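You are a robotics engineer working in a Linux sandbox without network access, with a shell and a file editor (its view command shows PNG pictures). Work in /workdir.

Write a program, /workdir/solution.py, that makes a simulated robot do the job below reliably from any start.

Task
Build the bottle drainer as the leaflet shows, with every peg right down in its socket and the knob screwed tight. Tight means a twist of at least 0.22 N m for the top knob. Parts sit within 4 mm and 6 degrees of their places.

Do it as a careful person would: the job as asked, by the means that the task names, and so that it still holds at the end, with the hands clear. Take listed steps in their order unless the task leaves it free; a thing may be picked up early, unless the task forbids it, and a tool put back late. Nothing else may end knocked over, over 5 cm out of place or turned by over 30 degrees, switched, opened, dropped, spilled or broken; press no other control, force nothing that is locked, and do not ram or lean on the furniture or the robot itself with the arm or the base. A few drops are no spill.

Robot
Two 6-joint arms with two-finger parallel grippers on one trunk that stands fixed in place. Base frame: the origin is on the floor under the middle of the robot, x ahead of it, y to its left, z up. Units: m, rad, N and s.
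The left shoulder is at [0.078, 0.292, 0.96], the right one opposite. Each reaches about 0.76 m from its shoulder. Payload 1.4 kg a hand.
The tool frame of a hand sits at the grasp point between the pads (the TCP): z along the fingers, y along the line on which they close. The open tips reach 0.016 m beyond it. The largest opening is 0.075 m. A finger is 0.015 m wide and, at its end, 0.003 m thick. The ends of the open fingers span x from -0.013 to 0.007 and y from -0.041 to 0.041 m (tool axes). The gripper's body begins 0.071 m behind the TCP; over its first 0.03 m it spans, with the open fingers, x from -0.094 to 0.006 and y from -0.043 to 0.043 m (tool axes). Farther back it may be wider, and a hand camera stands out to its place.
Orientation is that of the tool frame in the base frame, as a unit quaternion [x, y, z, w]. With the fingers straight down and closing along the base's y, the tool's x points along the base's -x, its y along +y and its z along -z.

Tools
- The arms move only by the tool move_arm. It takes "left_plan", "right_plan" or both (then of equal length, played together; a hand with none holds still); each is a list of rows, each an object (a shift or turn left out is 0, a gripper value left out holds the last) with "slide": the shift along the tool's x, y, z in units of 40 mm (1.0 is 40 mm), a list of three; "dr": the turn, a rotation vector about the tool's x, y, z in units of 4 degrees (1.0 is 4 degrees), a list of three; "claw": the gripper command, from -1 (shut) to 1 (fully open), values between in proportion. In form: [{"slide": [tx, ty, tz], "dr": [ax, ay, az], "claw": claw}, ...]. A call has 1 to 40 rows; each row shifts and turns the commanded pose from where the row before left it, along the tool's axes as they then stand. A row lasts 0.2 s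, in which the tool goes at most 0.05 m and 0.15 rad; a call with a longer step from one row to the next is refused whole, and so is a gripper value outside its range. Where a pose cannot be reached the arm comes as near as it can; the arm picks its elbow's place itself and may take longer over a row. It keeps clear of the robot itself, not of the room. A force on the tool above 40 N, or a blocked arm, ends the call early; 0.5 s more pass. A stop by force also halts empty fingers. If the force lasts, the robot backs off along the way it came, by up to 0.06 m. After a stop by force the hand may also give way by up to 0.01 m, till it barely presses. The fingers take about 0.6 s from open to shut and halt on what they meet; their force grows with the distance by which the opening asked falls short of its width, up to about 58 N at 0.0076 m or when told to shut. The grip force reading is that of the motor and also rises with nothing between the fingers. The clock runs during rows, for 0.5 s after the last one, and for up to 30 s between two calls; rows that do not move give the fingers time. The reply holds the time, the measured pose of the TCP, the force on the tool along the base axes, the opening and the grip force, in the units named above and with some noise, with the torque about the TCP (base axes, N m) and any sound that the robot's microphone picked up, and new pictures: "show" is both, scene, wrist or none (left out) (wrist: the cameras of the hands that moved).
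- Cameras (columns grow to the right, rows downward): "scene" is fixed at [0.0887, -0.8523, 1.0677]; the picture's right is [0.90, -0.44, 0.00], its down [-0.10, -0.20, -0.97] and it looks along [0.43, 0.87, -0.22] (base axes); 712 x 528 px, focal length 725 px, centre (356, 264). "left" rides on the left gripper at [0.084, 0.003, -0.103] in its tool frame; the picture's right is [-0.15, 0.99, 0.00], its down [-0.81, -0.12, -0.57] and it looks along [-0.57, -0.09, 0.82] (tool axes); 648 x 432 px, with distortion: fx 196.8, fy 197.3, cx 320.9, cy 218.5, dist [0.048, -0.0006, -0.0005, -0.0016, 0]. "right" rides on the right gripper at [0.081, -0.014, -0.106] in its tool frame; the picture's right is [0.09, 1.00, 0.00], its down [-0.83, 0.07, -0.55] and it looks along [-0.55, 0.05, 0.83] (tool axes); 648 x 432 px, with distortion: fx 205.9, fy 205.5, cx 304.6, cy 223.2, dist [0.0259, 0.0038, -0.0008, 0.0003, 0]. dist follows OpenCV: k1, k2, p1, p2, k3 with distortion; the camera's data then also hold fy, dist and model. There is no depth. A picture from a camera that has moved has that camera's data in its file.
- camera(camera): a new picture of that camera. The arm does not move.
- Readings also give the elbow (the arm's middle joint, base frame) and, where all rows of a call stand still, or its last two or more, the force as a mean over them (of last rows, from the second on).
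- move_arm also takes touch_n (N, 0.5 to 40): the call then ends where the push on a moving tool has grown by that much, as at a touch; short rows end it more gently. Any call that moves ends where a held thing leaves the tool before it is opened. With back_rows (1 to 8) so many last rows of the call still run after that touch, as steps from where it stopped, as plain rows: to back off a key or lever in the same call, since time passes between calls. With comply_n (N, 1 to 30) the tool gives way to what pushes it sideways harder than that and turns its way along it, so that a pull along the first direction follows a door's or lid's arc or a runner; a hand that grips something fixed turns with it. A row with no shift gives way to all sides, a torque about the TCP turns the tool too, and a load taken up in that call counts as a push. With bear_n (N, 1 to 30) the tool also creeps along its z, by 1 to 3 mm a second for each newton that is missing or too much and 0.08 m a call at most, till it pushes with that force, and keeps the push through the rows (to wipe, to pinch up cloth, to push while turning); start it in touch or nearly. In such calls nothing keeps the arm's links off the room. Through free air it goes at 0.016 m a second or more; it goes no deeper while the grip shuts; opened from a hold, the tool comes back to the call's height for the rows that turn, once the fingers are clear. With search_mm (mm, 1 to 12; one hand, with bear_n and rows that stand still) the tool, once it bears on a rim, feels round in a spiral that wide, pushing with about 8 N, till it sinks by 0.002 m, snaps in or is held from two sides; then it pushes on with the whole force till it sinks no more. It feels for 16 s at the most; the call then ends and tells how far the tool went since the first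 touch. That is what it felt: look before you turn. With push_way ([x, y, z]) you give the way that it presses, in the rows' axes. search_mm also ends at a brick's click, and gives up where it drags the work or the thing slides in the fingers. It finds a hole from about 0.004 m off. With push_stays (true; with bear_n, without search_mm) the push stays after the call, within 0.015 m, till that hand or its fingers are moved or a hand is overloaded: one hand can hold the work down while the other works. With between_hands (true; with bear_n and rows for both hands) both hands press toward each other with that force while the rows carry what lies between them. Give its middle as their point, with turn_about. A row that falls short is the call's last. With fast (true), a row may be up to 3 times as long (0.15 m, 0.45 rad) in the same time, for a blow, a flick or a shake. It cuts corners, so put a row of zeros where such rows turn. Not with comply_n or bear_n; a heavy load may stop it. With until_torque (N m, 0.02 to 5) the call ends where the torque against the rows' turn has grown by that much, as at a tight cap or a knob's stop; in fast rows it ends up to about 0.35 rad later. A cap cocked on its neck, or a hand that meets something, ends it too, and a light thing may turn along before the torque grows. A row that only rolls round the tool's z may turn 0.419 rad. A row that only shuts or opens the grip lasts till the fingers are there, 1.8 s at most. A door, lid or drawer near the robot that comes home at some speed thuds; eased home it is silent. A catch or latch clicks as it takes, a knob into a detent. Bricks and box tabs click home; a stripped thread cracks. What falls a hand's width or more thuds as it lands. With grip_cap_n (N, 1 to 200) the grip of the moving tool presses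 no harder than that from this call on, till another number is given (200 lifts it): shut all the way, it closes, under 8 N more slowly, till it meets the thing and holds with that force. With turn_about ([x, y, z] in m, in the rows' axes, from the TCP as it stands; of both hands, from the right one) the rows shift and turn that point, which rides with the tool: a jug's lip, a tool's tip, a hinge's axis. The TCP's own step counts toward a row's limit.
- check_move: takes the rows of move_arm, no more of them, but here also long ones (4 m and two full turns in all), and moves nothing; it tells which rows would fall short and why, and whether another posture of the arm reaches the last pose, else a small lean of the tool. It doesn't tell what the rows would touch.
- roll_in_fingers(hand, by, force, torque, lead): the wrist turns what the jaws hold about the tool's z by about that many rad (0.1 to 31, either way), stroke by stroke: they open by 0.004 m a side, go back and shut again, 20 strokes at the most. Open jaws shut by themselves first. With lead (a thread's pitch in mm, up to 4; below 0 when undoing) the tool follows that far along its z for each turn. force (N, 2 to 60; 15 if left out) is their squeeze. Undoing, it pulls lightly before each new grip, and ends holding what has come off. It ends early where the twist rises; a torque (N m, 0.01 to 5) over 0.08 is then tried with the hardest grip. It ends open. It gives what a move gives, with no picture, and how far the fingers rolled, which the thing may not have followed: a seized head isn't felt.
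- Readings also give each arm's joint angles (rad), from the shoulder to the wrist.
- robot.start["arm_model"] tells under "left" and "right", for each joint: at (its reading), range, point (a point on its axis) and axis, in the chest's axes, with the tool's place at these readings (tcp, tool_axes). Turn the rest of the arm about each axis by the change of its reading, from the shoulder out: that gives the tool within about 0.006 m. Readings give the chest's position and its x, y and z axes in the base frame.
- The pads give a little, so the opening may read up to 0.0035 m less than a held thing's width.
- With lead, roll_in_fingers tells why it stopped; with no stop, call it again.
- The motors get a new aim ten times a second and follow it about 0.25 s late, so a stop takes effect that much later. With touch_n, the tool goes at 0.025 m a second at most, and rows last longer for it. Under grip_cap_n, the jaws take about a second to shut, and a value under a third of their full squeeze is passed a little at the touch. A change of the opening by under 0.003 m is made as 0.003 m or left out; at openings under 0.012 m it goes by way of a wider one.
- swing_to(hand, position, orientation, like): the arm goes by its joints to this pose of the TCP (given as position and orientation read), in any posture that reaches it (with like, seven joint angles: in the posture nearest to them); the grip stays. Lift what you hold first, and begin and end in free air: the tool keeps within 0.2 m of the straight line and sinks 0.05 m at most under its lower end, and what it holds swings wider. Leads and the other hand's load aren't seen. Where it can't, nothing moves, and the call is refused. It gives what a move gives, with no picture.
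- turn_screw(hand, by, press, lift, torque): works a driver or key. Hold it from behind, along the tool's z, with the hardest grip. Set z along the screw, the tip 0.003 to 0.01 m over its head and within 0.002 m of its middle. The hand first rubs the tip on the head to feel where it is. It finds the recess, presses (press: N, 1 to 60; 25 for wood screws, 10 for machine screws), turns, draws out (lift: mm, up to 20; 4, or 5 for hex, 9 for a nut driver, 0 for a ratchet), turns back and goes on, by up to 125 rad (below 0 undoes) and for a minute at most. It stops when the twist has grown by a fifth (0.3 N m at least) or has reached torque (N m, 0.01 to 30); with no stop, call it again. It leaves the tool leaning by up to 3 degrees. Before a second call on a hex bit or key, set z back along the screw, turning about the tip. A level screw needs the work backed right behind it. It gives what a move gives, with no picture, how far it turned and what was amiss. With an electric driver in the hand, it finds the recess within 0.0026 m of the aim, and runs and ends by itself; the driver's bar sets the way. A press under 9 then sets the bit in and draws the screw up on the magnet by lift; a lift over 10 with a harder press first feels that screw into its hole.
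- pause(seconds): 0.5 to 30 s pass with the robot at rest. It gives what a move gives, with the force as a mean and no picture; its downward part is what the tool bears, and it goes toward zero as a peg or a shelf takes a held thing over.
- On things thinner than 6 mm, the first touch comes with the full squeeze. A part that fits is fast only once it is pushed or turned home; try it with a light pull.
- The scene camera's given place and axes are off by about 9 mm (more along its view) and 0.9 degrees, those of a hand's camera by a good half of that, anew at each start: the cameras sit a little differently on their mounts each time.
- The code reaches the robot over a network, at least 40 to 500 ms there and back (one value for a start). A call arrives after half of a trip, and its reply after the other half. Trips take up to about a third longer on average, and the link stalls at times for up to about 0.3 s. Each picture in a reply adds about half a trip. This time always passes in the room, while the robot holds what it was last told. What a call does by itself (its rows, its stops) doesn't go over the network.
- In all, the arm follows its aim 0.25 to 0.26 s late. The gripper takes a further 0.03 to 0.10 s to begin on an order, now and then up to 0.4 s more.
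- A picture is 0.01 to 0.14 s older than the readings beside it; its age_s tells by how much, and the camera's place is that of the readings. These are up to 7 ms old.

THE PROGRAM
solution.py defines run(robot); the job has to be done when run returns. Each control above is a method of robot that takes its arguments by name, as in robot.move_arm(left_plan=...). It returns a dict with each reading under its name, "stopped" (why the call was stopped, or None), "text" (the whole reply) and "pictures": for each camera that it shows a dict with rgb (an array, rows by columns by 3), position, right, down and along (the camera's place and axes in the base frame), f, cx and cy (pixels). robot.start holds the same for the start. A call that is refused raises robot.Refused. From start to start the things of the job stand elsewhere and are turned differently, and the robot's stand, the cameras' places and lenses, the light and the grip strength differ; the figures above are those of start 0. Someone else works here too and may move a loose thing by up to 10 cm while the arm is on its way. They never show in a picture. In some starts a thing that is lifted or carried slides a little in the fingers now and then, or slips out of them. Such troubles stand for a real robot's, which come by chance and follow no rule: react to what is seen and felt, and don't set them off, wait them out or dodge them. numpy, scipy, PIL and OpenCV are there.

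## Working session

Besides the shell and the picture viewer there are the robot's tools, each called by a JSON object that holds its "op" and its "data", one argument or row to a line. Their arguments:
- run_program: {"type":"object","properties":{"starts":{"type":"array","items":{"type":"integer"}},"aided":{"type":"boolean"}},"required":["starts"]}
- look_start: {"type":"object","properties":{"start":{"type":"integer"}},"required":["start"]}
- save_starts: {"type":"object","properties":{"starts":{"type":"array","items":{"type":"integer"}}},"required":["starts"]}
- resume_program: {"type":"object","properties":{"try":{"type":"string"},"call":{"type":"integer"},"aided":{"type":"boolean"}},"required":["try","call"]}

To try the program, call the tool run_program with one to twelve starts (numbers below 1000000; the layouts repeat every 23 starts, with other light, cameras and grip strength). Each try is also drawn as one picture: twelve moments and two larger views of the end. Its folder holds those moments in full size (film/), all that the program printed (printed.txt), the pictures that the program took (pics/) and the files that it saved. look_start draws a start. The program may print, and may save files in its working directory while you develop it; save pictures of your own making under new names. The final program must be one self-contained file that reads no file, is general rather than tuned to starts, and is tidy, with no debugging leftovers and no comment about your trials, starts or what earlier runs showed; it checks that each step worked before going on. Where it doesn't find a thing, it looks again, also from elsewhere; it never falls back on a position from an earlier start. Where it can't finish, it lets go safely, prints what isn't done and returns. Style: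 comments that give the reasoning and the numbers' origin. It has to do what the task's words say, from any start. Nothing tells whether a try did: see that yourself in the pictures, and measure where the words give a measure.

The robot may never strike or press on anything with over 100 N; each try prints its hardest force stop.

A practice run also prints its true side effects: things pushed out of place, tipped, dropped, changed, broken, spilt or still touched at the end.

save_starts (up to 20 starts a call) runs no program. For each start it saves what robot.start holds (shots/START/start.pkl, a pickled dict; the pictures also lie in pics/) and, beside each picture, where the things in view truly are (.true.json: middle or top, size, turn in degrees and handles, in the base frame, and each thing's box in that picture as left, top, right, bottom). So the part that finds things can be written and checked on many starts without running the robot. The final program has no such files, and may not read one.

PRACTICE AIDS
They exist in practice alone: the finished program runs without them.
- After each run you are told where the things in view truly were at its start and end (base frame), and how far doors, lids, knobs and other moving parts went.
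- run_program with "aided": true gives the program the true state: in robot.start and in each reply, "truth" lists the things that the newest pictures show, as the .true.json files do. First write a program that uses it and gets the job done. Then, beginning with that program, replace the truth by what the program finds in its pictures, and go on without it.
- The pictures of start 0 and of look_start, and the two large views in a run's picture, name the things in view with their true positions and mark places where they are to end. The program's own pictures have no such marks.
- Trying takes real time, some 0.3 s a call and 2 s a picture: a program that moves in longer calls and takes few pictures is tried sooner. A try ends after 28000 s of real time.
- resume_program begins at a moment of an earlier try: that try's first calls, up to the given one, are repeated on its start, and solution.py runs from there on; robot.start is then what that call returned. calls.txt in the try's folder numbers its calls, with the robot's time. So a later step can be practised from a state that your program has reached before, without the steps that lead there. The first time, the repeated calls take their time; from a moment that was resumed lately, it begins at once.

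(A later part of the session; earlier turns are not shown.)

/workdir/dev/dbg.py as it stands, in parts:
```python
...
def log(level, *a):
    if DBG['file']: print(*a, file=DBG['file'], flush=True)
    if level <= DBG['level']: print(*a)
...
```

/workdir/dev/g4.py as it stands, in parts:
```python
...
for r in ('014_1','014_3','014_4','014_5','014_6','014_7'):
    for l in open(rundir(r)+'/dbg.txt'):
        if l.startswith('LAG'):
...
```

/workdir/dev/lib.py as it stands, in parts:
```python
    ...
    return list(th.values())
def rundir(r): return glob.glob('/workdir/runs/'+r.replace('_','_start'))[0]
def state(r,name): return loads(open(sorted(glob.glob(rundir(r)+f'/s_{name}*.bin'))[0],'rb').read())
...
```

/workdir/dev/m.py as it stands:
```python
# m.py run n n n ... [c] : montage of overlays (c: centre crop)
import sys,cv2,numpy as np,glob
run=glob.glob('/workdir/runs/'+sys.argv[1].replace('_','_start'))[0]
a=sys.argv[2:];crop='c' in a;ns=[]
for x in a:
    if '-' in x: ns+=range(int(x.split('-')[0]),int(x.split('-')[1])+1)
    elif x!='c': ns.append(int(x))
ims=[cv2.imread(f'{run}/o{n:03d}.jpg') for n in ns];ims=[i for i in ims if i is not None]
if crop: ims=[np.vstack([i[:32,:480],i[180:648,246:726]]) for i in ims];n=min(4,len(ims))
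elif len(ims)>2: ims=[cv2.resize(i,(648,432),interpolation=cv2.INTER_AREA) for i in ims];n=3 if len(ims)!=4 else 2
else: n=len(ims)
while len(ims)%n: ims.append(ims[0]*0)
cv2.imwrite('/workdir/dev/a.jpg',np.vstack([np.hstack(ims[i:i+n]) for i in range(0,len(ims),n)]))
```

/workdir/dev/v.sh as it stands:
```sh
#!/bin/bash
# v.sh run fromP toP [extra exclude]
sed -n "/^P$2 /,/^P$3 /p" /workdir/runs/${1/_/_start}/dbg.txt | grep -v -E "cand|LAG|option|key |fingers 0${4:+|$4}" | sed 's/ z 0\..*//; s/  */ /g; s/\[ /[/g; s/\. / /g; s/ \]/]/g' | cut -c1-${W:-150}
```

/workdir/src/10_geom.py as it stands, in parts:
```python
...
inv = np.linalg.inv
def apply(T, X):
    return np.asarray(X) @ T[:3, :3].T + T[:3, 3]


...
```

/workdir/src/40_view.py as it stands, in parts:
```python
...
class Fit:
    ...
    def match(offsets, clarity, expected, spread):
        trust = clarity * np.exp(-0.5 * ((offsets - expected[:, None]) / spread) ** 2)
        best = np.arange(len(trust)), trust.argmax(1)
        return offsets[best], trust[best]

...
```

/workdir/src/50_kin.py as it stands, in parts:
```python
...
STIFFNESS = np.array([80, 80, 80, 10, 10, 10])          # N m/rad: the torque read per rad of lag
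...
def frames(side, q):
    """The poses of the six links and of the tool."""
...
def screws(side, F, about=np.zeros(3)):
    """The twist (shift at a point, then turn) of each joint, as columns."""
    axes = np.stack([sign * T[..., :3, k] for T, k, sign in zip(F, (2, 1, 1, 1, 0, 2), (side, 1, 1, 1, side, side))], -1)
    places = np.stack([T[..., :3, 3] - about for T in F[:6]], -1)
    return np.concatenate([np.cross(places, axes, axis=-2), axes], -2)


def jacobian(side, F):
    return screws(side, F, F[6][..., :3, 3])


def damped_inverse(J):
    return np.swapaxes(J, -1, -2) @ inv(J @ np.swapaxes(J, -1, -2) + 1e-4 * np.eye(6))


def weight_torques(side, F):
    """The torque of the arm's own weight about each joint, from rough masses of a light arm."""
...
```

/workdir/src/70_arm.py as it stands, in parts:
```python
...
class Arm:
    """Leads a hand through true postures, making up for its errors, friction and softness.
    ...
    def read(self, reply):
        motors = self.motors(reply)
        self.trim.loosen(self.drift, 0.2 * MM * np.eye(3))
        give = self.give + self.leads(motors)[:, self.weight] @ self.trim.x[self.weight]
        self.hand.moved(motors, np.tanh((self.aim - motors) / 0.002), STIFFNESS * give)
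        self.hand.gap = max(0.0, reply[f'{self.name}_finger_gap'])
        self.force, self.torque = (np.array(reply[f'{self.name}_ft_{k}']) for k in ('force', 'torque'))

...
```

```bash
cd /workdir/dev && cat > sum.py <<'E'
# sum.py run : one line per step
import sys,re,glob
for d in sorted(glob.glob('/workdir/runs/'+sys.argv[1].replace('_','_start')+('' if '_' in sys.argv[1] else '_*'))):
    print('==',d.split('/')[-1]);cur=[];P=0;c=0
    for l in open(d+'/dbg.txt'):
        w=l.replace('[',' ').replace(']',' ').split()
        if not w: continue
        if re.match(r'P\d+',w[0]): P=w[0];c=w[1]
        elif w[0]=='in' and w[1]!='hand': cur.append('i(%.0f,%.0f,%.0f)'%tuple(map(float,w[1:4])))
        elif w[0]=='push': last='p%s(%.0f,%.0f,%.1f)'%(w[1],float(w[2]),float(w[3]),float(w[4])+float(w[5]));cur=[x for x in cur if not x.startswith('p') or x is not cur[-1]]+[last]
        elif w[0]=='proud': cur.append('PR%s%s'%(w[1],w[2][0]))
        elif w[0]=='turned': cur.append('T'+w[1])
        elif w[0]=='found' and int(str(P)[1:] or 0)>21: cur.append('F:'+w[1])
        elif w[0]=='second' and w[3]=='True' and int(str(P)[1:] or 0)>21: cur.append('S'+w[2])
        elif w[0]=='TROUBLE': cur.append('!!'+' '.join(w[w.index('P')-4:w.index('P')]))
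        elif w[0]=='done' and w[1] not in('raise','look','find'):
            if len(sys.argv)>2 or len(cur)>3 or any(x.startswith('PR') and (abs(float(x[2:-1]))>2 or x[-1]!='T') for x in cur): print(P,c,w[2][:3],w[3][:5],w[-3][:1],' '.join(cur)[:330])
            cur=[]
        elif w[0]=='done': cur=[]
E
python sum.py 021
```

```text
== 021_start0
P71 c183 peg 5 g T1 T-1 T0 T-1 i(1,-0,-5) p22(-3,3,-1.7) !!now the measured one)
P144 c412 the hands h T0 T-1 T0 T0 !!peg to its seat T-1 T0 T0 T0 !!peg to its seat T-1 T0 T0 T-1 !!peg to its seat T0 T-1 T0 T0 !!peg to its seat T0 T0 T0 T0 !!peg to its seat T-2 T0 T0 T0 !!peg to its seat
== 021_start1
P27 c44 the green g S19 i(0,-0,-7) i(-0,1,-31) PR0.2T
P35 c73 peg 1 g i(-8,-3,-2) i(-6,-4,-3) i(4,5,-10) i(-5,-1,-3) i(-6,-2,-3) i(-1,2,-8) p7(16,16,-14.9) PR0.0F
P41 c94 peg 2 g i(1,-2,-2) i(-1,0,-6) p13(-3,-1,-0.6) PR-3.6T
P47 c115 peg 3 g i(1,-0,-6) p19(2,1,-1.9) PR0.4N
P59 c160 peg 5 g i(-0,-1,-6) p22(-4,2,-0.3) PR0.0N
P84 c247 peg 6 g T5 T-1 T-61 i(3,-2,-1) i(2,-2,-1) i(2,-7,-9) i(1,-3,0) i(2,-2,-0) i(-0,-3,-0) i(1,1,-1) i(0,-0,0) !!does not go in i(-1,-3,0) i(1,-3,-0) i(2,2,-0) i(1,4,-0) i(2,-2,-8) p7(-2,-42,-39.8) PR-0.4N
P117 c342 the knob t T3 T-1 T-1 !!not where it was F:knob PR6.7T
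P151 c444 the knob k T0 T0 T0 T0 T0 T0 T0 T0 T0 T0 T0 T0 T0 T0 T0 T-15
P185 c553 peg 5 r T-113 i(-1,0,-8) p10(-2,-2,0.8) PR1.8T
== 021_start10
P37 c76 the green g T-2 T-2 T-2 S19 i(0,-1,-7) i(0,0,-27) PR0.4T
P46 c110 peg 1 g i(-2,3,-2) i(-1,0,-2) i(-2,-0,-2) i(-1,2,-2) i(-3,1,-2) i(-1,2,-2) i(-3,0,-2) i(3,-1,-8) p7(17,-17,-15.6) PR0.0F
P53 c134 peg 2 g i(1,-1,-1) i(-0,1,-2) i(-1,-1,-6) p13(-2,-0,0.6) PR1.5T
P71 c198 peg 5 g i(0,-0,-5) p16(-2,-0,-0.9) PR0.3N
P89 c256 peg 6 g T0 T0 T0 T0 i(1,0,-6) p19(-1,0,-0.3) PR1.7T
P115 c345 the red r T0 T0 T0 T0 S19 S19 S19 S19 S1 i(1,-0,-4) i(2,1,-22) i(0,0,-16) i(0,1,-20) i(-0,1,-10) i(0,0,-20) i(0,1,-11) i(3,2,-18) i(-0,-0,-10) i(1,1,-21) i(2,0,-8) i(1,1,-20) i(0,-2,-10) i(0,0,-27) PR-0.1T
P115 c345 the hands h !!knob to its seat !!knob to its seat !!knob to its seat !!knob to its seat !!knob to its seat !!knob to its seat
== 021_start16
P39 c84 peg 2 g i(3,1,-2) i(-1,1,-6) p10(-1,-0,-0.7) PR0.9T
P57 c146 peg 4 g T0 T-1 i(0,2,-6) p22(-2,-3,-7.7) PR0.1T
P75 c200 peg 5 g T-3 T-4 T0 T-1 i(-1,-1,-4) p7(-3,-6,24.2) PR0.4T
P83 c222 the hands h T-61 F:dish !!the right arm's reach !!sits in the fingers !!sits in the fingers !!sits in the fingers !!sits in the fingers !!sits in the fingers
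== 021_start18
P30 c54 the green g T-1 i(1,-3,-6) i(2,1,-25) PR0.3T
P77 c210 peg 6 g S19 T-8 T-7 T-10 T-3 i(1,1,-5) p22(-3,2,0.2) PR1.2T
P102 c289 the knob t !!not caught the thread !!not caught the thread PR5.6T
P136 c392 the knob k T0 T0 T0 T0 T0 T0 T0 T0 T0 T0 T0 T0 T0 T0 T0 T-100
P151 c442 peg 2 r i(-7,-1,-2) i(-7,-1,-1) i(-7,-0,-2) i(-7,-2,-2) i(-2,-1,-5) p10(-0,-2,0.5) PR-0.0T
P166 c490 peg 4 r T-118 i(-0,-0,-6) p13(-2,-0,0.0) PR1.1T
P181 c536 peg 6 r T-57 i(-0,1,-6) p13(-3,1,-0.2) PR1.1T
== 021_start6
P30 c54 the green g T-1 i(-0,-1,-5) i(-0,-0,-28) PR0.5T
P41 c97 peg 1 g i(3,-1,-2) i(6,0,-2) i(4,0,-2) i(3,0,-2) i(4,1,-2) i(3,-1,-2) i(4,1,-2) i(3,-1,-2) !!does not go in i(4,-0,-2) i(-1,0,-6) p10(-2,1,0.6) PR1.8T
P82 c226 the hands h T0 T-3 T-2 T0 S1 !!sits in the fingers !!sits in the fingers !!sits in the fingers !!sits in the fingers !!sits in the fingers !!sits in the fingers
== 021_start7
P36 c72 the green g T-8 T-3 T-1 i(-0,-0,-9) i(-0,1,-31) PR0.5T
P55 c139 peg 3 g i(2,-2,-1) i(-1,1,-5) p13(-3,-0,0.2) PR1.2T
P61 c157 peg 4 g i(-0,-1,-5) p7(-3,-6,19.4) PR2.6T
P72 c190 peg 5 g T-3 i(-0,2,-6) p7(-2,7,20.6) PR-4.0T
P124 c373 the hands h T-11 T-2 T0 T-1 !!peg to its seat T0 T-1 T0 T0 !!peg to its seat T-60 i(4,-5,-0) i(1,-3,-0) i(-2,-6,-2) i(-0,-5,-1) i(0,-7,-1) i(3,-4,-3) i(3,-5,-2) i(0,-3,-3) !!does not go in i(0,-3,-2) i(-0,0,-2) i(-0,1,-2) i(-0,1,-3) i(-0,2,-2) i(-0,2,-3) i(-1,1,-2) i(-1,2,-3) !!does not go in i(-4,1,-2) i(-2,0,-3) i(-2,-3,-3) i(-3,-2,-3) i(
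== 021_start8
P43 c92 the green g T3 T0 T0 T0 i(-1,0,-8) i(-1,2,-30) PR0.0T
P55 c139 peg 1 g i(2,0,-2) i(2,-0,-2) i(4,1,-2) i(3,2,-2) i(-1,-3,-2) i(3,1,-2) i(-0,-3,-2) i(-0,-2,-2) !!does not go in i(-1,-3,-2) i(-3,-5,-3) i(-3,-6,-3) i(-2,-2,-7) p7(17,22,-17.3) PR0.0F
```

```bash
cd /workdir && python dev/m.py 021_10 42-45 && W=200 dev/v.sh 021_10 41 47 "second|\^|File|raise|~~" | head -70
```

```text
P41 c86 t222 left watch<enter<fill [0.4 0.4 -0.1] dis 0.62/552 gre 0.60/317 red 0.52/168 kno 0.46/5 rac 0.64/256 peg 0.62/69
 in hand [44.1 0.3 94.4] [-0.419 -0.004 -0.908] x [-0.4 0.3 0.2 -3.3 -3 2] gap 0.0126
 at 30 [-1 -1.2 30.8]
P42 c88 t224 left watch<enter<fill [-0 -0.4 0.1] dis 0.61/531 gre 0.58/281 red 0.50/167 rac 0.62/253 peg 0.62/69
 in hand [43.8 0.2 94.4] [-0.416 -0.002 -0.909] x [-0.7 0.2 0.2 -1.9 -5.3 1.7] gap 0.0126
 at 10 [4.8 -0.7 9.6]
 in [-1.5 3.3 -2.1] [-0.2 -0.4 -0.4] [-3.2 3 4.3]
 at 10 [1.1 -0 8.1]
 in [-0.6 0.4 -1.9] [0.1 -0.2 -0.3] [-4.4 3.1 4.5]
P43 c93 t233 left watch<enter<fill [0 -0.1 0.1] dis 0.62/553 gre 0.57/301 red 0.53/169 rac 0.63/256 peg 0.57/70
 in hand [47 -0.1 92.6] [-0.449 -0 -0.893] x [2.6 -0.1 -1.6 0.3 31.3 0.7] gap 0.0126
 at 10 [4.2 -3.6 9.3]
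 in [-2.4 -0.3 -2.3] [0.1 -0.4 -0] [-2.8 1.5 4.5]
 at 10 [0.8 -0.7 9.2]
 in [-0.9 1.8 -2.5] [-0.1 -0.4 -0.2] [-5.4 3.1 4.8]
P44 c98 t242 left watch<enter<fill [-0 -0 -0.] dis 0.62/539 gre 0.59/296 red 0.50/174 kno 0.58/5 rac 0.64/263 peg 0.57/75
 in hand [50.8 -0.4 90.4] [-0.487 0.003 -0.874] x [6.3 -0.4 -3.8 2.5 73.2 -1.7] gap 0.0126
 at 10 [3.9 -1.5 10.2]
 in [-2.6 1.2 -2.1] [0 -0.3 -0.2] [-3.8 2.2 5.4]
 at 10 [3.5 -2.2 8.5]
 in [-1.1 2.2 -1.8] [-0 -0.3 -0.4] [-4.5 2.8 4.6]
P45 c103 t251 left watch<enter<fill [0.2 -0.1 0] dis 0.62/520 gre 0.58/287 red 0.54/177 kno 0.38/4 rac 0.63/269 peg 0.57/78
 in hand [52.6 -0.6 89.2] [-0.504 0.005 -0.863] x [8.1 -0.6 -5 4 93.8 -2.2] gap 0.0126
 at 10 [1.2 -1.7 10.3]
 in [-2.7 0.3 -2.1] [0.3 -0.1 -0.2] [-5.6 5.6 4.9]
 at 10 [-1.3 0.7 10.2]
 in [2.6 -1 -7.7] [-0.1 0.3 -0] [-1.5 1.3 1.4]
 push 7 [16.7 -17 -47.3] 31.7 [0.1 -1.3 3.8]
P46 c110 t267 left release<fill<persist [-0 -0 -0.] dis 0.55/509 gre 0.49/331 red 0.47/146 rac 0.62/227 peg 0.21/80
 proud 0.0 False
 vs truth dis [-1.6 -2.3 3.3] 1.2; gre [-2.6 -1.5 3] -0.7; red [-0.5 -4.7 2.4] -1.1; peg [19.8 -13.1 63]; spa [-0.1 -3.8 2.8]
done fit peg 1 in the green hub 270.3
 way knob inf inf
 way red hub 2.1 2.1
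 way spacer 0.6 0.3
 costs [np.float64(1.2), np.float64(0.5), np.float64(0.7), np.float64(0.8), np.float64(2.0)] ('left', 25)
P47 c113 t280 left confirm<grasp<take [0.4 0 -0] dis 0.70/249 gre 0.63/159 red 0.51/177 spa 0.86/63 kno 0.63/21 rac 0.88/341
```

View /workdir/dev/a.jpg

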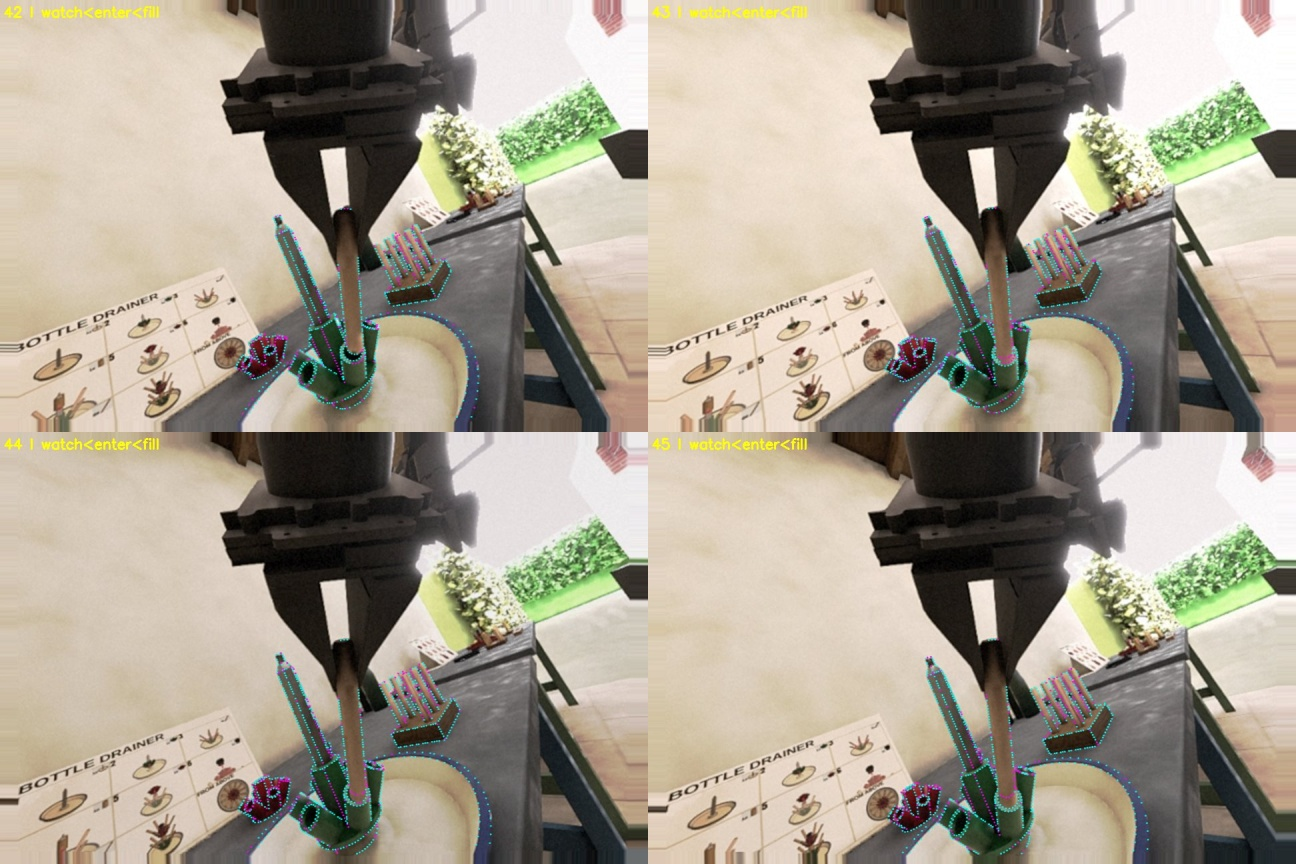

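```bash
cd /workdir/dev && cat > z.py <<'E'
# z.py run x y half n n n : zoom of overlays (coordinates in the 648x432 montage tile)
import sys,cv2,numpy as np,glob
run=glob.glob('/workdir/runs/'+sys.argv[1].replace('_','_start'))[0]
x,y,h=[int(float(a)*1.5) for a in sys.argv[2:5]];ns=[]
for a in sys.argv[5:]: ns+=range(int(a.split('-')[0]),int(a.split('-')[-1])+1)
ims=[cv2.resize(cv2.imread(f'{run}/o{n:03d}.jpg')[max(0,y-h):y+h,x-h:x+h],None,fx=170/h,fy=170/h,interpolation=cv2.INTER_CUBIC) for n in ns]
n=min(4,len(ims))
while len(ims)%n: ims.append(ims[0]*0)
cv2.imwrite('/workdir/dev/a.jpg',np.vstack([np.hstack(ims[i:i+n]) for i in range(0,len(ims),n)]))
E
python z.py 021_10 350 350 45 41-44; cat ../src/30_parts.py | sed -n 1,150p
```

```text
# ---------------------------------------------------------------- the drainer's parts
# Sizes are those of a set at scale 1, measured in close-up pictures; all parts of a set share one
# scale, which the cameras find. Each part's origin is the middle of its foot, with z up.

STACK = 55 * MM         # height of a hub, and of the spacer
BOSS = 30 * MM          # top of the dish's boss, on which the stack rests
POST = 203 * MM         # tip of the post's threaded stud
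HEX_TOP = 184 * MM      # where the post's taper ends and its full hexagon begins
RIM = 113.4 * MM        # radius of the dish's blue rim
PEG = 115 * MM
SOCKET = 30 * MM        # depth of a hub's socket
RACK_TOP = 28 * MM
HEX = turn(30 * DEG * EZ)       # the hexagons have their flats on the x axis


def mm(*values):
    return np.array(values, float) * MM


def mouth(azimuth):
    """Pose of a socket's mouth on its hub; the sockets lean outward by 35 degrees."""
    return turn(azimuth * EZ) @ pose(rot(35 * DEG * EY), mm(41.45, 0, 33.4))


# The green sockets stand on the hexagon's flats, the red ones on its corners.
MOUTHS = {name: [mouth((first + 60 * k) * DEG) for k in range(6)]
          for name, first in (('green hub', 0), ('red hub', 30))}
RACK_HOLES = [shift(mm(x, y, 5)) for x in (-25, 25) for y in (-45, 0, 45)]


def dish_shape(keyed):
    """Until it is known which way the post's hexagon faces, the post counts as round."""
    s = Shape()
    s.lathe(mm((0, 0), (98.1, 0), (98.1, 2)))
    s.torus(RIM, 30.9 * MM, 2.76 * MM)
    s.lathe(mm((21.4, 14.8), (21.4, 15.8), (19.8, 30), (0, 30)))
    r = 9.22 if keyed else 8.8
    s.lathe(mm((r, 32), (r, 184), (4.4, 193.6)), HEX, sides=6 if keyed else 0)
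    s.lathe(mm((3.65, 194.6), (3.65, 202.7), (0, 202.7)))
    s.rod(*mm(97, 0, 14), r1=104 * MM)
    s.rod(*mm(20, 0, 30))
    s.rod(*mm(r, 0, 184), HEX, sides=6 if keyed else 12)
    s.rod(*mm(3.65, 184, 202.7))
    ring = s.ring(14)
    for a, b in zip(ring, np.roll(ring, 1, 0)):
        s.solid([r * u + z * EZ for u in (a, b) for r, z in mm((100, 14), (104, 14), (114, 28), (117, 28))])
    return s


def hub_shape(mouths):
    s = Shape()
    s.lathe(mm((32.7, 0), (32.7, 0.4), (0, 0.4)))
    s.lathe(mm((16.15, 2), (16.15, 54.9), (9.55, 54.9), (9.55, 0)), HEX, sides=6)
    s.rod(*mm(32.7, 0, 1))
    s.rod(*mm(16.15, 0, 54.9), HEX, sides=6)
    s.beads(mm(0, 0, 10), mm(0, 0, 45), 17 * MM)
    for T in mouths:
        s.lathe(mm((10.17, -36), (10.17, 0), (7.9, 0), (6.8, -2)), T)
        s.rod(*mm(10.17, -38, 0), T)
        s.beads(*apply(T, mm((0, 0, -32), (0, 0, -5))), 12 * MM)
    return s


def spacer_shape():
    s = Shape()
    s.lathe(mm((9.5, 0), (16, 0), (16, 54.8), (9.5, 54.8), (9.5, 0)))
    s.rod(*mm(16, 0, 54.8))
    s.beads(mm(0, 0, 10), mm(0, 0, 45), 18 * MM)
    return s


def knob_shape():
    s = Shape(1.5 * MM)
    s.lathe(mm((0, 0), (12.6, 0), (12.6, 14)), tag=DARK)
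    s.lathe(mm((12.6, 14), (17, 15.4), (17, 29.4), (12, 32.5)), tag=DARK)
    s.rod(*mm(12.6, 0, 15))
    s.rod(*mm(17, 15.4, 29.4))
    s.beads(mm(0, 0, 12), mm(0, 0, 22), 18 * MM)
    return s


def peg_shape():
    s = Shape(2 * MM)
    s.lathe(mm((0, 0), (5.15, 0), (6.5, 2.25), (6.5, 112.75), (5.15, 115), (0, 115)), tag=SMOOTH)
    s.rod(*mm(6.5, 1, 114))
    s.beads(mm(0, 0, 4), mm(0, 0, 111), 7.5 * MM)
    return s


def rack_shape():
    s = Shape(4 * MM)
    corners = mm((45, 65, 0), (-45, 65, 0), (-45, -65, 0), (45, -65, 0))
    faces, up = (EY, -EX, -EY, EX), RACK_TOP * EZ
    for k, (a, b) in enumerate(zip(corners, np.roll(corners, -1, 0))):
        s.line(a, b, faces[k], -EZ)
        s.line(a + up, b + up, faces[k], EZ)
        s.line(a, a + up, faces[k], faces[k - 1])
    s.box(corners[2], corners[0] + up)
    return s


SHAPES = {'dish': dish_shape(keyed=False), 'rack': rack_shape(),
          **{name: hub_shape(mouths) for name, mouths in MOUTHS.items()},
          'spacer': spacer_shape(), 'knob': knob_shape(), 'peg': peg_shape()}
KEYED_DISH = dish_shape(keyed=True)


# ---------------------------------------------------------------- the hand
# In the tool's axes, from the gripper's description and its outline in the hand cameras.

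OPEN = 0.075


def finger_outline(gap):
    """The edges of both fingers that stand out against the room."""
    s = Shape(1.5 * MM)
    for side in (-1, 1):
        def at(x, thickness, z):
            return mm(x, side * thickness, z) + side * gap / 2 * EY
        s.line(at(6.43, 2.29, 14.95), at(6.43, 7.16, -12.25), EX, side * EY, tag=DARK)
        s.line(at(6.43, 7.16, -12.25), at(6.43, 19.54, -42), EX, side * EY, tag=DARK)
        s.line(at(6.43, 0.5, 14.95), at(6.43, 1.8, 14.95), EX, EZ, tag=DARK)
        s.line(at(4.43, 0, 14.95), at(-7.02, 0, 14.95), -side * EY, 0.1 * EZ, tag=DARK)
        s.line(at(-7.02, 0, 14.95), at(-36.45, 0, -27), -side * EY, -0.1 * EX, tag=DARK)
    return s


@functools.lru_cache(None)
def hand_shape(gap_mm):
    """The hand's solids, which block its camera's view, and beads that fill it."""
    s, half = Shape(), gap_mm / 2
    z, thickness, back = (15, -12, -27, -42, -52, -64), (2.3, 7.2, 13.4, 19.5, 23, 23), (-7, -26, -36.5, -58, -94, -94)
    for side in (-1, 1):
        for k in range(4):
            s.solid([mm(x, side * (half + u), z[i]) for i in (k, k + 1)
                     for x in (6.4, back[i]) for u in (0, thickness[i])])
        for level in (13, 8, 2, -5, -13, -23, -34, -46, -58):
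            r = max(2, np.interp(-level, np.negative(z), thickness) / 2 + 0.5)
            rear = np.interp(-level, np.negative(z), back)
            y = side * (half + r - 0.7)
            s.beads(mm(6.4 - 0.7 * r, y, level), mm(rear + 0.7 * r, y, level), r * MM, 6 * MM)
    width = max(48, half + 24)
    s.box(mm(-94, -width, -80), mm(6.4, width, -52))
    s.box(mm(-80, -36, -200), mm(-8, 36, -80))
    for x in (-10, -33, -56, -79):
        s.beads(mm(x, -36, -76), mm(x, 36, -76), 19 * MM)
    s.beads(mm(-44, 0, -105), mm(-44, 0, -166), 35 * MM)
    return s
```

View /workdir/dev/a.jpg

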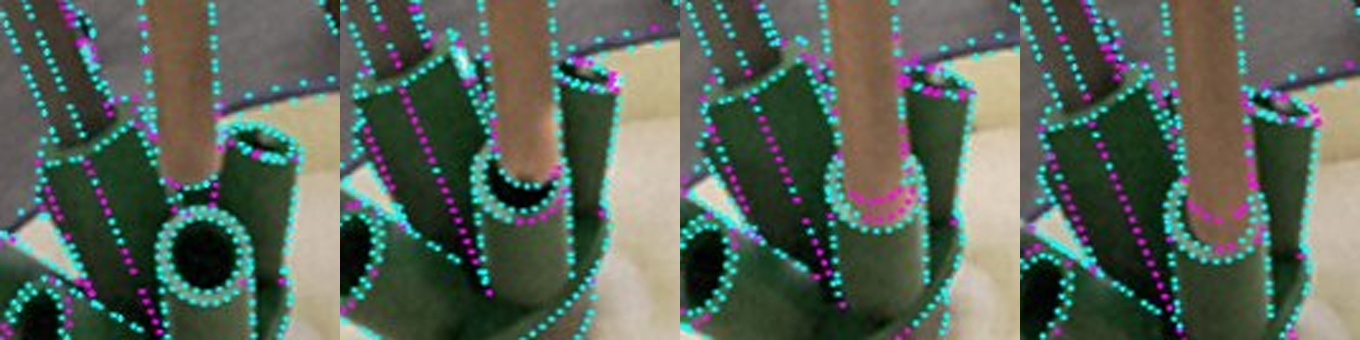

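```bash
cd /workdir && f(){ sed -n "/^P$2 /,/^P$3 /p" runs/021_start$1/dbg.txt | grep -E "LAG|at 10|at 30" | awk '$1=="LAG"{printf "w %d %d %d %d %d %d | err", $9,$10,$11,$12,$13,$14; for(i=0;i<6;i++) printf " %.0f", $(15+i)-$(22+i); printf " | lag"; for(i=0;i<6;i++) printf " %.0f", $(15+i); if(!p){printf " q %s %s %s %s %s %s",$3,$4,$5,$6,$7,$8;p=1}; printf "\n"; next}{print}'; }; f 10 40 45; echo; f 6 33 38; sed -n 60,218p src/40_view.py
```

```text
w 1 1 1 -1 1 -1 | err -0 1 4 -5 -1 -1 | lag 3 9 10 -15 7 -8 q 1.004 0.241 2.203 -0.246 1.888 -0.093
   at 30 [-1.  -1.2 30.8]
w -1 1 0 -1 -1 -1 | err -2 1 -12 -9 -0 -3 | lag -9 10 -12 -21 -10 -10
   at 10 [ 4.8 -0.7  9.6]
w 1 -1 1 1 1 1 | err 1 -6 -4 10 2 1 | lag 3 -20 5 17 10 5
   at 10 [ 1.1 -0.   8.1]
w 1 -1 1 1 1 1 | err 0 -2 -3 3 -1 4 | lag 3 -18 5 13 7 8
   at 10 [ 4.2 -3.6  9.3]
w 1 -1 1 1 1 1 | err 1 -1 -7 11 1 2 | lag 4 -18 -0 22 9 7
   at 10 [ 0.8 -0.7  9.2]
w 1 -1 1 1 1 1 | err -0 -2 -4 11 1 2 | lag 3 -19 0 26 9 7
   at 10 [ 3.9 -1.5 10.2]
w 1 -1 1 1 1 1 | err 0 -2 -2 -6 1 4 | lag 4 -20 1 11 10 10
   at 10 [ 3.5 -2.2  8.5]
w 1 -1 1 1 1 1 | err 2 2 -2 3 2 0 | lag 6 -16 1 19 11 6

w -1 1 1 -1 -1 -1 | err -4 -0 5 -5 -7 -9 | lag -10 12 10 -17 -15 -16 q 0.412 0.057 2.475 -0.44 1.349 0.093
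   at 30 [-1.4 -0.2 29.9]
w 1 1 -1 -1 0 0 | err 4 5 -4 -11 -1 -5 | lag 5 18 -14 -24 -4 -7
   at 10 [ 3.7  0.7 10.6]
w -1 -1 1 1 -1 0 | err -0 4 0 -7 -3 -8 | lag -7 -4 6 -3 -13 -8
   at 10 [ 0.7  0.4 10.7]
w 0 -1 0 1 0 0 | err 0 1 10 -5 -3 -2 | lag -2 -6 7 -2 -5 -2
   at 10 [-0.4 -0.6 10.7]
w -1 -1 1 1 -1 -1 | err -0 4 -4 -2 -0 1 | lag -7 -2 3 -1 -11 -7
   at 10 [ 0.6  0.4 10.9]
w -1 -1 1 1 0 0 | err 4 -2 -6 -4 -2 3 | lag -3 -7 -0 -4 -4 2
   at 10 [5.7 1.  8.9]
w -1 -1 1 1 -1 -1 | err 8 -7 5 2 7 4 | lag 2 -12 9 2 -2 -3
   at 10 [-0.2 -4.5  9.6]
w -1 -1 1 1 -1 -1 | err -0 1 -7 1 0 -3 | lag -3 -6 -1 2 -7 -9
                                             None, ideal, tuple(self.size), cv2.CV_32FC2)[0]
        self.rgb = cv2.remap(rgb, source, None, cv2.INTER_CUBIC, borderMode=cv2.BORDER_REPLICATE)
        self.valid = np.all((source > 2) & (source < self.size - 3), axis=2)
        self.smooth = cv2.GaussianBlur(self.rgb.astype(np.float32), (0, 0), 0.6)
        self.gx = cv2.Scharr(self.smooth, -1, 1, 0) / 32
        self.gy = cv2.Scharr(self.smooth, -1, 0, 1) / 32
        self.grain = max(0.8, float(np.percentile(norm(self.gx[::3, ::3]), 45)))
        self.fields, self.report = {}, {}

    def project(self, X):
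        return self.centre + self.f * X[..., :2] / np.maximum(X[..., 2:], 1e-3)

    def inside(self, px):
        ok = np.all((px > 2) & (px < self.size - 3), axis=-1)
        at = np.where(ok[..., None], px, 0).astype(int)
        return ok & self.valid[at[..., 1], at[..., 0]]

    def agreement(self, px, normal, blur):
        """How well the picture's edges at these pixels run across these normals: -1 to 1."""
        if blur not in self.fields:
            xx, yy, xy = ((a * b).sum(2) for a, b in
                          ((self.gx, self.gx), (self.gy, self.gy), (self.gx, self.gy)))
            field = np.dstack([xx - yy, 2 * xy]) / (xx + yy + (4 * self.grain) ** 2)[..., None]
            self.fields[blur] = cv2.GaussianBlur(field, (0, 0), blur) * self.valid[..., None]
        nx, ny = normal[..., 0], normal[..., 1]
        found = sample(self.fields[blur], px)
        return found[..., 0] * (nx * nx - ny * ny) + found[..., 1] * 2 * nx * ny

    def edges_near(self, px, normal, dark, reach):
        """The picture's edges across each point: their offsets in pixels and how clear they are."""
        offsets = np.arange(-reach - 1, reach + 1.1, 0.5)
        at = np.clip(px[:, None] + offsets[:, None] * normal[:, None], 1, self.size - 2)
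        gx, gy = sample(self.gx, at), sample(self.gy, at)
        nx, ny = normal.T[:, :, None, None]
        slope = gx * nx + gy * ny
        across, along = norm(slope), norm(gx * ny - gy * nx)[:, 1:-1]
        a, b, c = across[:, :-2], across[:, 1:-1], across[:, 2:]
        peak = (b > a) & (b >= c) & (~dark[:, None] | (slope.sum(2)[:, 1:-1] > 0))
        clarity = peak * b ** 2 / (b ** 2 + 4 * along ** 2 + (2.5 * self.grain) ** 2)
        # A weak ripple beside a strong edge is that edge's halo or shadow.
        clarity *= np.minimum(1, 2 * b / (cv2.dilate(b, np.ones((1, 11), np.uint8)) + 1e-6))
        return offsets[1:-1] + 0.25 * peak * (c - a) / np.maximum(2 * b - a - c, 1e-6), clarity


class Outline:
    """The edge points that some bodies should show in a view, and how each moves with its body."""

    def __init__(self, view, bodies, hiders):
        to_camera = inv(view.camera.pose())
        poses = [to_camera @ body.pose() for body in bodies]
        solids = {h: h.shape.placed(to_camera @ h.pose(), h.halo) for h in [*hiders, *bodies]}
        columns, self.whole = [], np.zeros(len(bodies))
        for k, (body, T) in enumerate(zip(bodies, poses)):
            X, tangent, out, tag, facing = body.shape.edges(inv(T)[:3, 3])
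            X = apply(T, X)
            px = view.project(X)
            step = view.project(X + body.shape.spacing * tangent @ T[:3, :3].T) - px
            # Points less than three pixels apart share their blur and count for less.
            weight = np.minimum(norm(step) / 3, 1)
            self.whole[k] = weight[facing].sum()
            i = np.flatnonzero(facing & (X[:, 2] > 0.02) & view.inside(px))
            # Its own solids are shrunk, or they would hide the points that lie on them.
            i = i[~hidden(X[i], merge({**solids, body: body.shape.placed(T, -0.4 * MM)}.values()))]
            normal = unit(step[i] @ [[0, 1], [-1, 0]])
            outward = view.project(X[i] + MM * out[i] @ T[:3, :3].T) - px[i]
            normal *= np.where((normal * outward).sum(1) < 0, -1, 1)[:, None]
            columns.append((X[i], px[i], normal, weight[i], tag[i] == DARK, np.full(len(i), k)))
        X, self.px, self.normal, self.weight, self.dark, self.owner = map(np.concatenate, zip(*columns))
        # Each body has seven unknowns: a twist about the camera, and how far blur swells its outline.
        n = len(X)
        by_shift = np.concatenate([np.tile(view.f * np.eye(2), (n, 1, 1)),
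                                   (view.centre - self.px)[..., None]], axis=2) / X[:, 2, None, None]
        flow = np.zeros((n, 2, len(bodies), 7))
        flow[np.arange(n), :, self.owner] = np.concatenate(
            [by_shift, np.cross(X[:, None], by_shift), self.normal[..., None]], axis=2)
        self.flow = flow.reshape(n, 2, 7 * len(bodies))
        self.across = np.einsum('nij,ni->nj', self.flow, self.normal)
        self.seen = self.total(1)

    def total(self, values):
        return np.bincount(self.owner, self.weight * values, len(self.whole))


class Fit:
    """Corrects the belief until the bodies' edges lie on the picture's (a robust Kalman update).

    Afterwards seen tells how much edge each body should show and support how much of it is there.
    """

    NOISE = 0.7     # pixels; wider than the scatter of an edge, since neighbours err together
    SLOP = np.r_[mm(0.15, 0.15, 0.3), 0.0006, 0.0006, 0.0006, 0.25]     # errors shared by a whole body

    def __init__(self, belief, view, bodies, hiders, span=35):
        prior, slop = belief.x.copy(), np.tile(self.SLOP, len(bodies)) ** 2
        self.bodies, self.hits = bodies, np.zeros(len(bodies))
        own = np.zeros(len(slop))
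        for reach in (None, 5, 3, 2):
            line = Outline(view, bodies, hiders)
            if line.seen.sum() < 3:
                belief.x = prior
                break
            H = self.coupling(view.camera, bodies)
            S = H @ belief.P @ H.T + np.diag(slop)
            if reach is None:
                belief.x = prior + belief.P @ H.T @ np.linalg.solve(S, self.scan(view, line, S, span))
                continue
            offsets, clarity = view.edges_near(line.px, line.normal, line.dark, reach)
            mean, twists = H @ (prior - belief.x), own
            for spread in np.array([0.6, 0.5, 0.4, 0.35, 0.35]) * reach:
                found, trust = self.match(offsets, clarity, line.across @ twists, spread)
                JW = line.across.T * line.weight * trust / max(self.NOISE, 0.5 * spread) ** 2
                information = JW @ line.across
                gain = inv(np.eye(len(S)) + information @ S)
                pull = gain @ (JW @ (found - line.across @ mean))
                twists = mean + S @ pull
            belief.x, own = prior + belief.P @ H.T @ pull, slop * pull
        else:
            P = belief.P - belief.P @ H.T @ gain @ information @ H @ belief.P
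            belief.P = (P + P.T) / 2
            self.hits = line.total(self.match(offsets, clarity, line.across @ twists, 0.8)[1])
        self.seen, self.whole = line.seen, line.whole
        self.support = self.hits / np.maximum(self.seen, 4)
        self.score = self.hits.sum() / max(self.seen.sum(), 4)

    @staticmethod
    def coupling(camera, bodies):
        """How each body's twist about the camera depends on the belief."""
        T = camera.pose()
        # A change of scale about the camera itself doesn't show, so only its shift is left.
        A = np.vstack([np.c_[adjoint(inv(T)), np.r_[T[:3, 3] @ T[:3, :3], 0, 0, 0]], np.zeros(7)])
        motion = camera.motion()
        return np.vstack([A @ (body.motion() - motion) for body in bodies])

    @staticmethod
    def match(offsets, clarity, expected, spread):
        trust = clarity * np.exp(-0.5 * ((offsets - expected[:, None]) / spread) ** 2)
        best = np.arange(len(trust)), trust.argmax(1)
        return offsets[best], trust[best]

    @staticmethod
    def scan(view, line, S, span):
        """Tries a grid over the least certain ways in which the outline can move; gives the best twists."""
        i = np.searchsorted(np.cumsum(line.weight), (np.arange(200) + 0.5) / 200 * line.weight.sum())
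        root = np.linalg.cholesky(S)
        modes = root @ np.linalg.svd(line.across[i] @ root, full_matrices=False)[2][:4].T
        flow = line.flow[i] @ modes
        sigma = np.percentile(np.abs(line.across[i] @ modes), 85, axis=0) + 1e-6
        step = 2.0
        while np.prod(1 + 2 * (np.minimum(3 * sigma, span) // step)) > 9000:
            step += 0.5
        grid = np.array(list(itertools.product(*(np.arange(-k, k + 1) for k in np.minimum(3 * sigma, span) // step))))
        grid *= step / sigma
        if len(grid) == 1:
            return np.zeros(len(S))
        px = line.px[i] + (grid @ flow.reshape(-1, 4).T).reshape(len(grid), -1, 2)
        score = view.agreement(px, line.normal[i], 0.6 * step).mean(1) - 0.002 * norm(grid) ** 2
        return modes @ grid[score.argmax()]
```

```bash
cd /workdir/dev && cat > t2.py <<'E'
from lib import *
for d in sorted(glob.glob('/workdir/runs/021_*')):
    L=[];A=[];last=None
    for l in open(d+'/dbg.txt'):
        w=l.replace('[',' ').replace(']',' ').split()
        if w and w[0]=='LAG': last=np.array(w[1:],float);L.append(last)
        elif w[:2]==['at','10']: A.append(np.r_[np.array(w[2:5],float),last[1:7]])
    L=np.array(L);A=np.array(A);W=L[:,7:13];E=L[:,13:19]-L[:,20:26]
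    sd=[np.sqrt((E[W[:,k]!=0,k]**2).mean()) for k in range(6)];sd0=[np.sqrt((E[W[:,k]==0,k]**2).mean()) for k in range(6)]
    print(d[-7:],len(L),'moving',np.round(sd,1),'rest',np.round(sd0,1),'fric',np.round([(L[:,13+k]*W[:,k]).sum()/abs(W[:,k]).sum() for k in range(6)],1),'at10',len(A),np.sqrt(((A[:,:3]-[0,0,10])**2).mean(0)).round(1))
    for lo,hi in((0,1.5),(1.5,2),(2,3)):
        i=(A[:,5]>lo)&(A[:,5]<hi)
        if i.any(): print('       elbow',lo,hi,i.sum(),np.sqrt(((A[i,:3]-[0,0,10])**2).mean(0)).round(1),A[i,:2].mean(0).round(1))
E
OMP_NUM_THREADS=1 python t2.py
```

```text
_start0 145 moving [2.5 4.5 7.5 7.4 2.9 2.9] rest [ 3.8 17.6  9.   5.1  6.3  4.8] fric [ 5.4 15.1 10.  11.   8.2  6.9] at10 6 [2.2 0.6 1.4]
       elbow 0 1.5 4 [0.7 0.6 1.7] [-0.2 -0.2]
       elbow 1.5 2 1 [0.9 0.2 0.2] [ 0.9 -0.2]
       elbow 2 3 1 [5.1 0.9 0.2] [ 5.1 -0.9]
_start1 198 moving [2.  3.8 5.7 6.1 4.2 3.2] rest [ 4.  11.4  6.   4.1  6.4  5.2] fric [ 6.3 11.9  4.6  8.4  9.3  8.2] at10 34 [2.  2.5 2.1]
       elbow 0 1.5 21 [1.4 2.6 2.5] [ 0.3 -1.4]
       elbow 1.5 2 1 [0.9 0.  2.4] [0.9 0. ]
       elbow 2 3 12 [2.8 2.3 0.8] [1.4 1.3]
start10 123 moving [2.  3.7 6.6 6.2 2.8 2.3] rest [3.4 9.  8.  2.  6.4 4.8] fric [ 4.7 15.6  8.8 11.6  8.9  6.4] at10 18 [2.3 1.9 1.5]
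       elbow 0 1.5 5 [0.8 1.  1.5] [ 0.5 -0.5]
       elbow 1.5 2 2 [0.7 0.9 3.1] [ 0.7 -0.4]
       elbow 2 3 11 [2.8 2.3 0.9] [ 2.1 -0.1]
start16 82 moving [2.2 3.8 6.4 6.1 3.8 3.3] rest [ 3.5 15.   nan  nan  7.2  5.4] fric [ 4.3 16.1  7.8 11.2  9.8  7.8] at10 8 [1.4 4.3 1.9]
       elbow 0 1.5 5 [1.3 5.3 2.4] [ 0.  -0.5]
       elbow 1.5 2 3 [1.6 1.2 0.4] [ 1.4 -0.3]
start18 175 moving [2.3 4.7 8.  6.9 4.  3.7] rest [ 3.3 11.1 10.6  6.3  7.2  5.6] fric [ 5.  16.1 10.2 10.9 10.2  8.2] at10 22 [3.  1.  2.2]
       elbow 0 1.5 11 [1.3 1.1 2.5] [ 1.1 -0.6]
       elbow 1.5 2 3 [0.7 0.8 1.6] [ 0.  -0.2]
       elbow 2 3 8 [4.6 0.9 2. ] [-2.6 -0.4]
_start6 86 moving [2.6 4.8 8.1 6.4 3.5 3.4] rest [ 3.4 13.9  6.2  8.2  7.2  4.7] fric [ 3.7 14.   8.7  8.7  9.4  7. ] at10 15 [2.8 2.3 1.2]
       elbow 0 1.5 3 [0.7 1.8 1.6] [0.6 0.8]
       elbow 1.5 2 2 [4.1 3.8 2.2] [ 3.  -2.8]
       elbow 2 3 10 [2.9 2.  0.8] [ 1.9 -0.8]
_start7 147 moving [2.4 4.8 7.6 9.5 3.5 3.7] rest [ 4.7 15.4  5.9  1.8  7.5  5.7] fric [ 4.8 16.4 11.9  9.2  9.3  6. ] at10 39 [1.6 4.6 3.5]
       elbow 0 1.5 19 [1.7 4.8 3.5] [ 0.6 -3.2]
       elbow 1.5 2 20 [1.6 4.3 3.6] [ 0.3 -3.2]
_start8 58 moving [2.6 4.1 6.3 6.4 2.8 2.8] rest [ 3.   nan  6.2 10.1  6.1  6.7] fric [ 3.1 13.8  8.1 10.4  6.9  7.1] at10 13 [3.8 3.1 0.7]
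       elbow 2 3 13 [3.8 3.1 0.7] [2.6 1.6]/workdir/dev/t2.py:9: RuntimeWarning: Mean of empty slice.
  sd=[np.sqrt((E[W[:,k]!=0,k]**2).mean()) for k in range(6)];sd0=[np.sqrt((E[W[:,k]==0,k]**2).mean()) for k in range(6)]
numpy/_core/_methods.py:144: RuntimeWarning: invalid value encountered in scalar divide
  ret = ret.dtype.type(ret / rcount)
```

```bash
cd /workdir/dev && cat > t3.py <<'E'
from lib import *
import matplotlib; matplotlib.use('Agg'); import matplotlib.pyplot as plt
fig,ax=plt.subplots(6,2,figsize=(16,12))
for r,(s,side) in enumerate([(18,-1),(18,1),(6,-1),(10,-1),(7,1),(1,-1)]):
    L=np.array([l.split()[1:] for l in open(f'/workdir/runs/021_start{s}/dbg.txt') if l.startswith('LAG')],float);L=L[L[:,0]==side]
    q=L[:,1:7];W=L[:,7:13];lag=L[:,13:19]*1e-3;out=[]
    for q_,w,l in zip(q,W,lag):
        F=frames(side,q_);J=jacobian(side,F);f=Arm.FRICTION*(1+Arm.BEARING*abs(weight_torques(side,F)))
        out.append(J@(l-w*f)*1e3 if abs(w).min()>0 else np.full(6,np.nan))
    out=np.array(out)
    ax[r,0].plot(out[:,:3],'.-');ax[r,1].plot(out[:,3:],'.-');ax[r,0].set_title(f'{s} {side}');ax[r,0].grid();ax[r,1].grid()
plt.tight_layout();plt.savefig('a.jpg',dpi=80)
E
OMP_NUM_THREADS=1 python t3.py 2>&1 | tail -3
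```

```text
    import matplotlib; matplotlib.use('Agg'); import matplotlib.pyplot as plt
    ^^^^^^^^^^^^^^^^^
ModuleNotFoundError: No module named 'matplotlib'
```

View /workdir/dev/a.jpg

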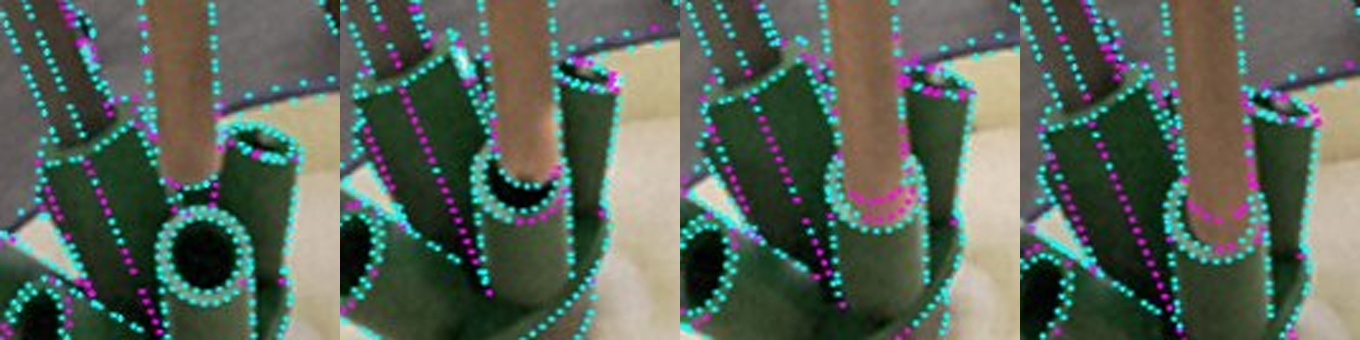

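```bash
cd /workdir/dev && cat > t3.py <<'E'
from lib import *
from scipy.optimize import minimize
D=[]
for d in sorted(glob.glob('/workdir/runs/021_*')):
    lines=open(d+'/dbg.txt').read().split('\n');L=[]
    for l in lines:
        if l.startswith('LAG'): L.append([*map(float,l.split()[1:]),0])
        elif l.strip().startswith('at 10'): L[-1][-1]=1
        elif 'TROUBLE' in l and ('stopped' in l or 'peg 6' in l): break
    L=np.array(L)
    for side in(-1,1):
        S=[]
        for r in L[L[:,0]==side]:
            q=r[1:7];F=frames(side,q);J=jacobian(side,F)
            S.append(dict(q=q,w=r[7:13],lag=r[13:19],J=J,Ji=damped_inverse(J),tau=weight_torques(side,F),held=r[-2],at=r[-1],R=F[6][:3,:3],p=F[6][:3,3],Jt=screws(side,F,apply(F[6],[.04,0,.09]))[:3],old=r[20:26]))
        D.append(S)
P0=dict(jit=.6,jitr=.5,dr=.2,drr=.1,drt=.1,sc=[1.2,2.7,2.2,2.7,2.7,2.7],lf=.5,lb=.5,ll=.5,gm=.05,rest=.7)
def run(p,rep=False):
    nll=0;E=[]
    for S in D:
        x=np.r_[Arm.FRICTION*1e3,np.zeros(25)];P=np.diag(np.r_[.15*x[:6],.4,.4,.4,1,1,1,0,[p['lf']]*6,[p['lb']]*6,[p['gm']]*6]**2);q0=S[0]['q'];held=0
        for s in S:
            dist=abs(s['q']-q0).sum();q0=s['q'];k=np.exp(-dist/p['ll'])
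            x[13:25]*=k;P[13:25]*=k;P[:,13:25]*=k
            P+=np.diag(np.r_[np.zeros(6),[p['dr']**2+p['drt']**2*dist]*3,[p['drr']**2]*3,0,[p['lf']**2*(1-k*k)]*6,[p['lb']**2*(1-k*k)]*6,np.zeros(6)])
            if (s['held']!=0)!=(held!=0): P[12]=P[:,12]=0;x[12]=s['held'];P[12,12]=(.3*s['held'])**2
            held=s['held'];b=1+Arm.BEARING*abs(s['tau'])
            H=np.c_[np.diag(b*s['w']),s['Ji'],s['J'][2]/STIFFNESS*1e3,np.diag(s['w']),np.eye(6),np.diag(s['tau']/STIFFNESS*100)]
            R=np.diag(np.array(p['sc'])**2+((s['w']==0)*p['rest']*b*Arm.FRICTION*1e3)**2)+s['Ji']@np.diag([p['jit']**2]*3+[p['jitr']**2]*3)@s['Ji'].T
            r=s['lag']-H@x;C=H@P@H.T+R;Ci=inv(C);m=r@Ci@r;nll+=.5*np.linalg.slogdet(C)[1]+8*np.log(1+m/10)
            K=P@H.T@Ci;x+=K@r;P-=K@H@P
            E.append([*(s['R'].T@s['Jt']@r),s['at'],s['q'][2],*(s['R'].T@s['Jt']@(s['lag']-s['old'])),abs(s['w']).min()])
    E=np.array(E)
    if rep:
        for nm,i in(('all',E[:,3]>-1),('at10',E[:,3]>0),('at10 bent',(E[:,3]>0)&(E[:,4]>2)),('at10 allmoving',(E[:,3]>0)&(E[:,8]>0))): print(nm,i.sum(),np.sqrt((E[i,:3]**2).mean(0)).round(2),'old',np.sqrt((E[i,5:8]**2).mean(0)).round(2))
    return nll
def un(v):
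    p={};i=0
    for k,a in P0.items():
        n=np.size(a);p[k]=np.exp(v[i:i+n]) if n>1 else np.exp(v[i]);i+=n
    return p
if __name__=='__main__':
  v=np.log(np.hstack(list(P0.values())));print(run(un(v),True))
  v=minimize(lambda v:run(un(v)),v,method='L-BFGS-B',options=dict(maxiter=20)).x;print(run(un(v),True),{k:np.round(a,2) for k,a in un(v).items()})
E
time OMP_NUM_THREADS=1 python t3.py 2>&1 | tail -12
```

```text
all 638 [2.7  1.83 1.28] old [3.03 1.9  1.33]
at10 93 [2.95 1.71 1.61] old [3.08 1.77 1.63]
at10 bent 44 [2.88 0.97 0.93] old [2.97 1.   0.94]
at10 allmoving 51 [1.64 0.99 0.68] old [2.   1.23 0.72]
7510.389579490322
all 638 [2.49 1.81 1.26] old [3.03 1.9  1.33]
at10 93 [2.94 1.69 1.61] old [3.08 1.77 1.63]
at10 bent 44 [2.85 0.96 0.91] old [2.97 1.   0.94]
at10 allmoving 51 [1.53 0.89 0.64] old [2.   1.23 0.72]
7253.168453281875 {'jit': np.float64(0.44), 'jitr': np.float64(1.89), 'dr': np.float64(0.17), 'drr': np.float64(0.22), 'drt': np.float64(0.03), 'sc': array([0.2 , 1.13, 1.48, 2.18, 0.43, 0.27]), 'lf': np.float64(0.97), 'lb': np.float64(0.35), 'll': np.float64(0.41), 'gm': np.float64(0.18), 'rest': np.float64(0.65)}
real	0m38.771s
user	0m38.317s
sys	0m0.049s
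```

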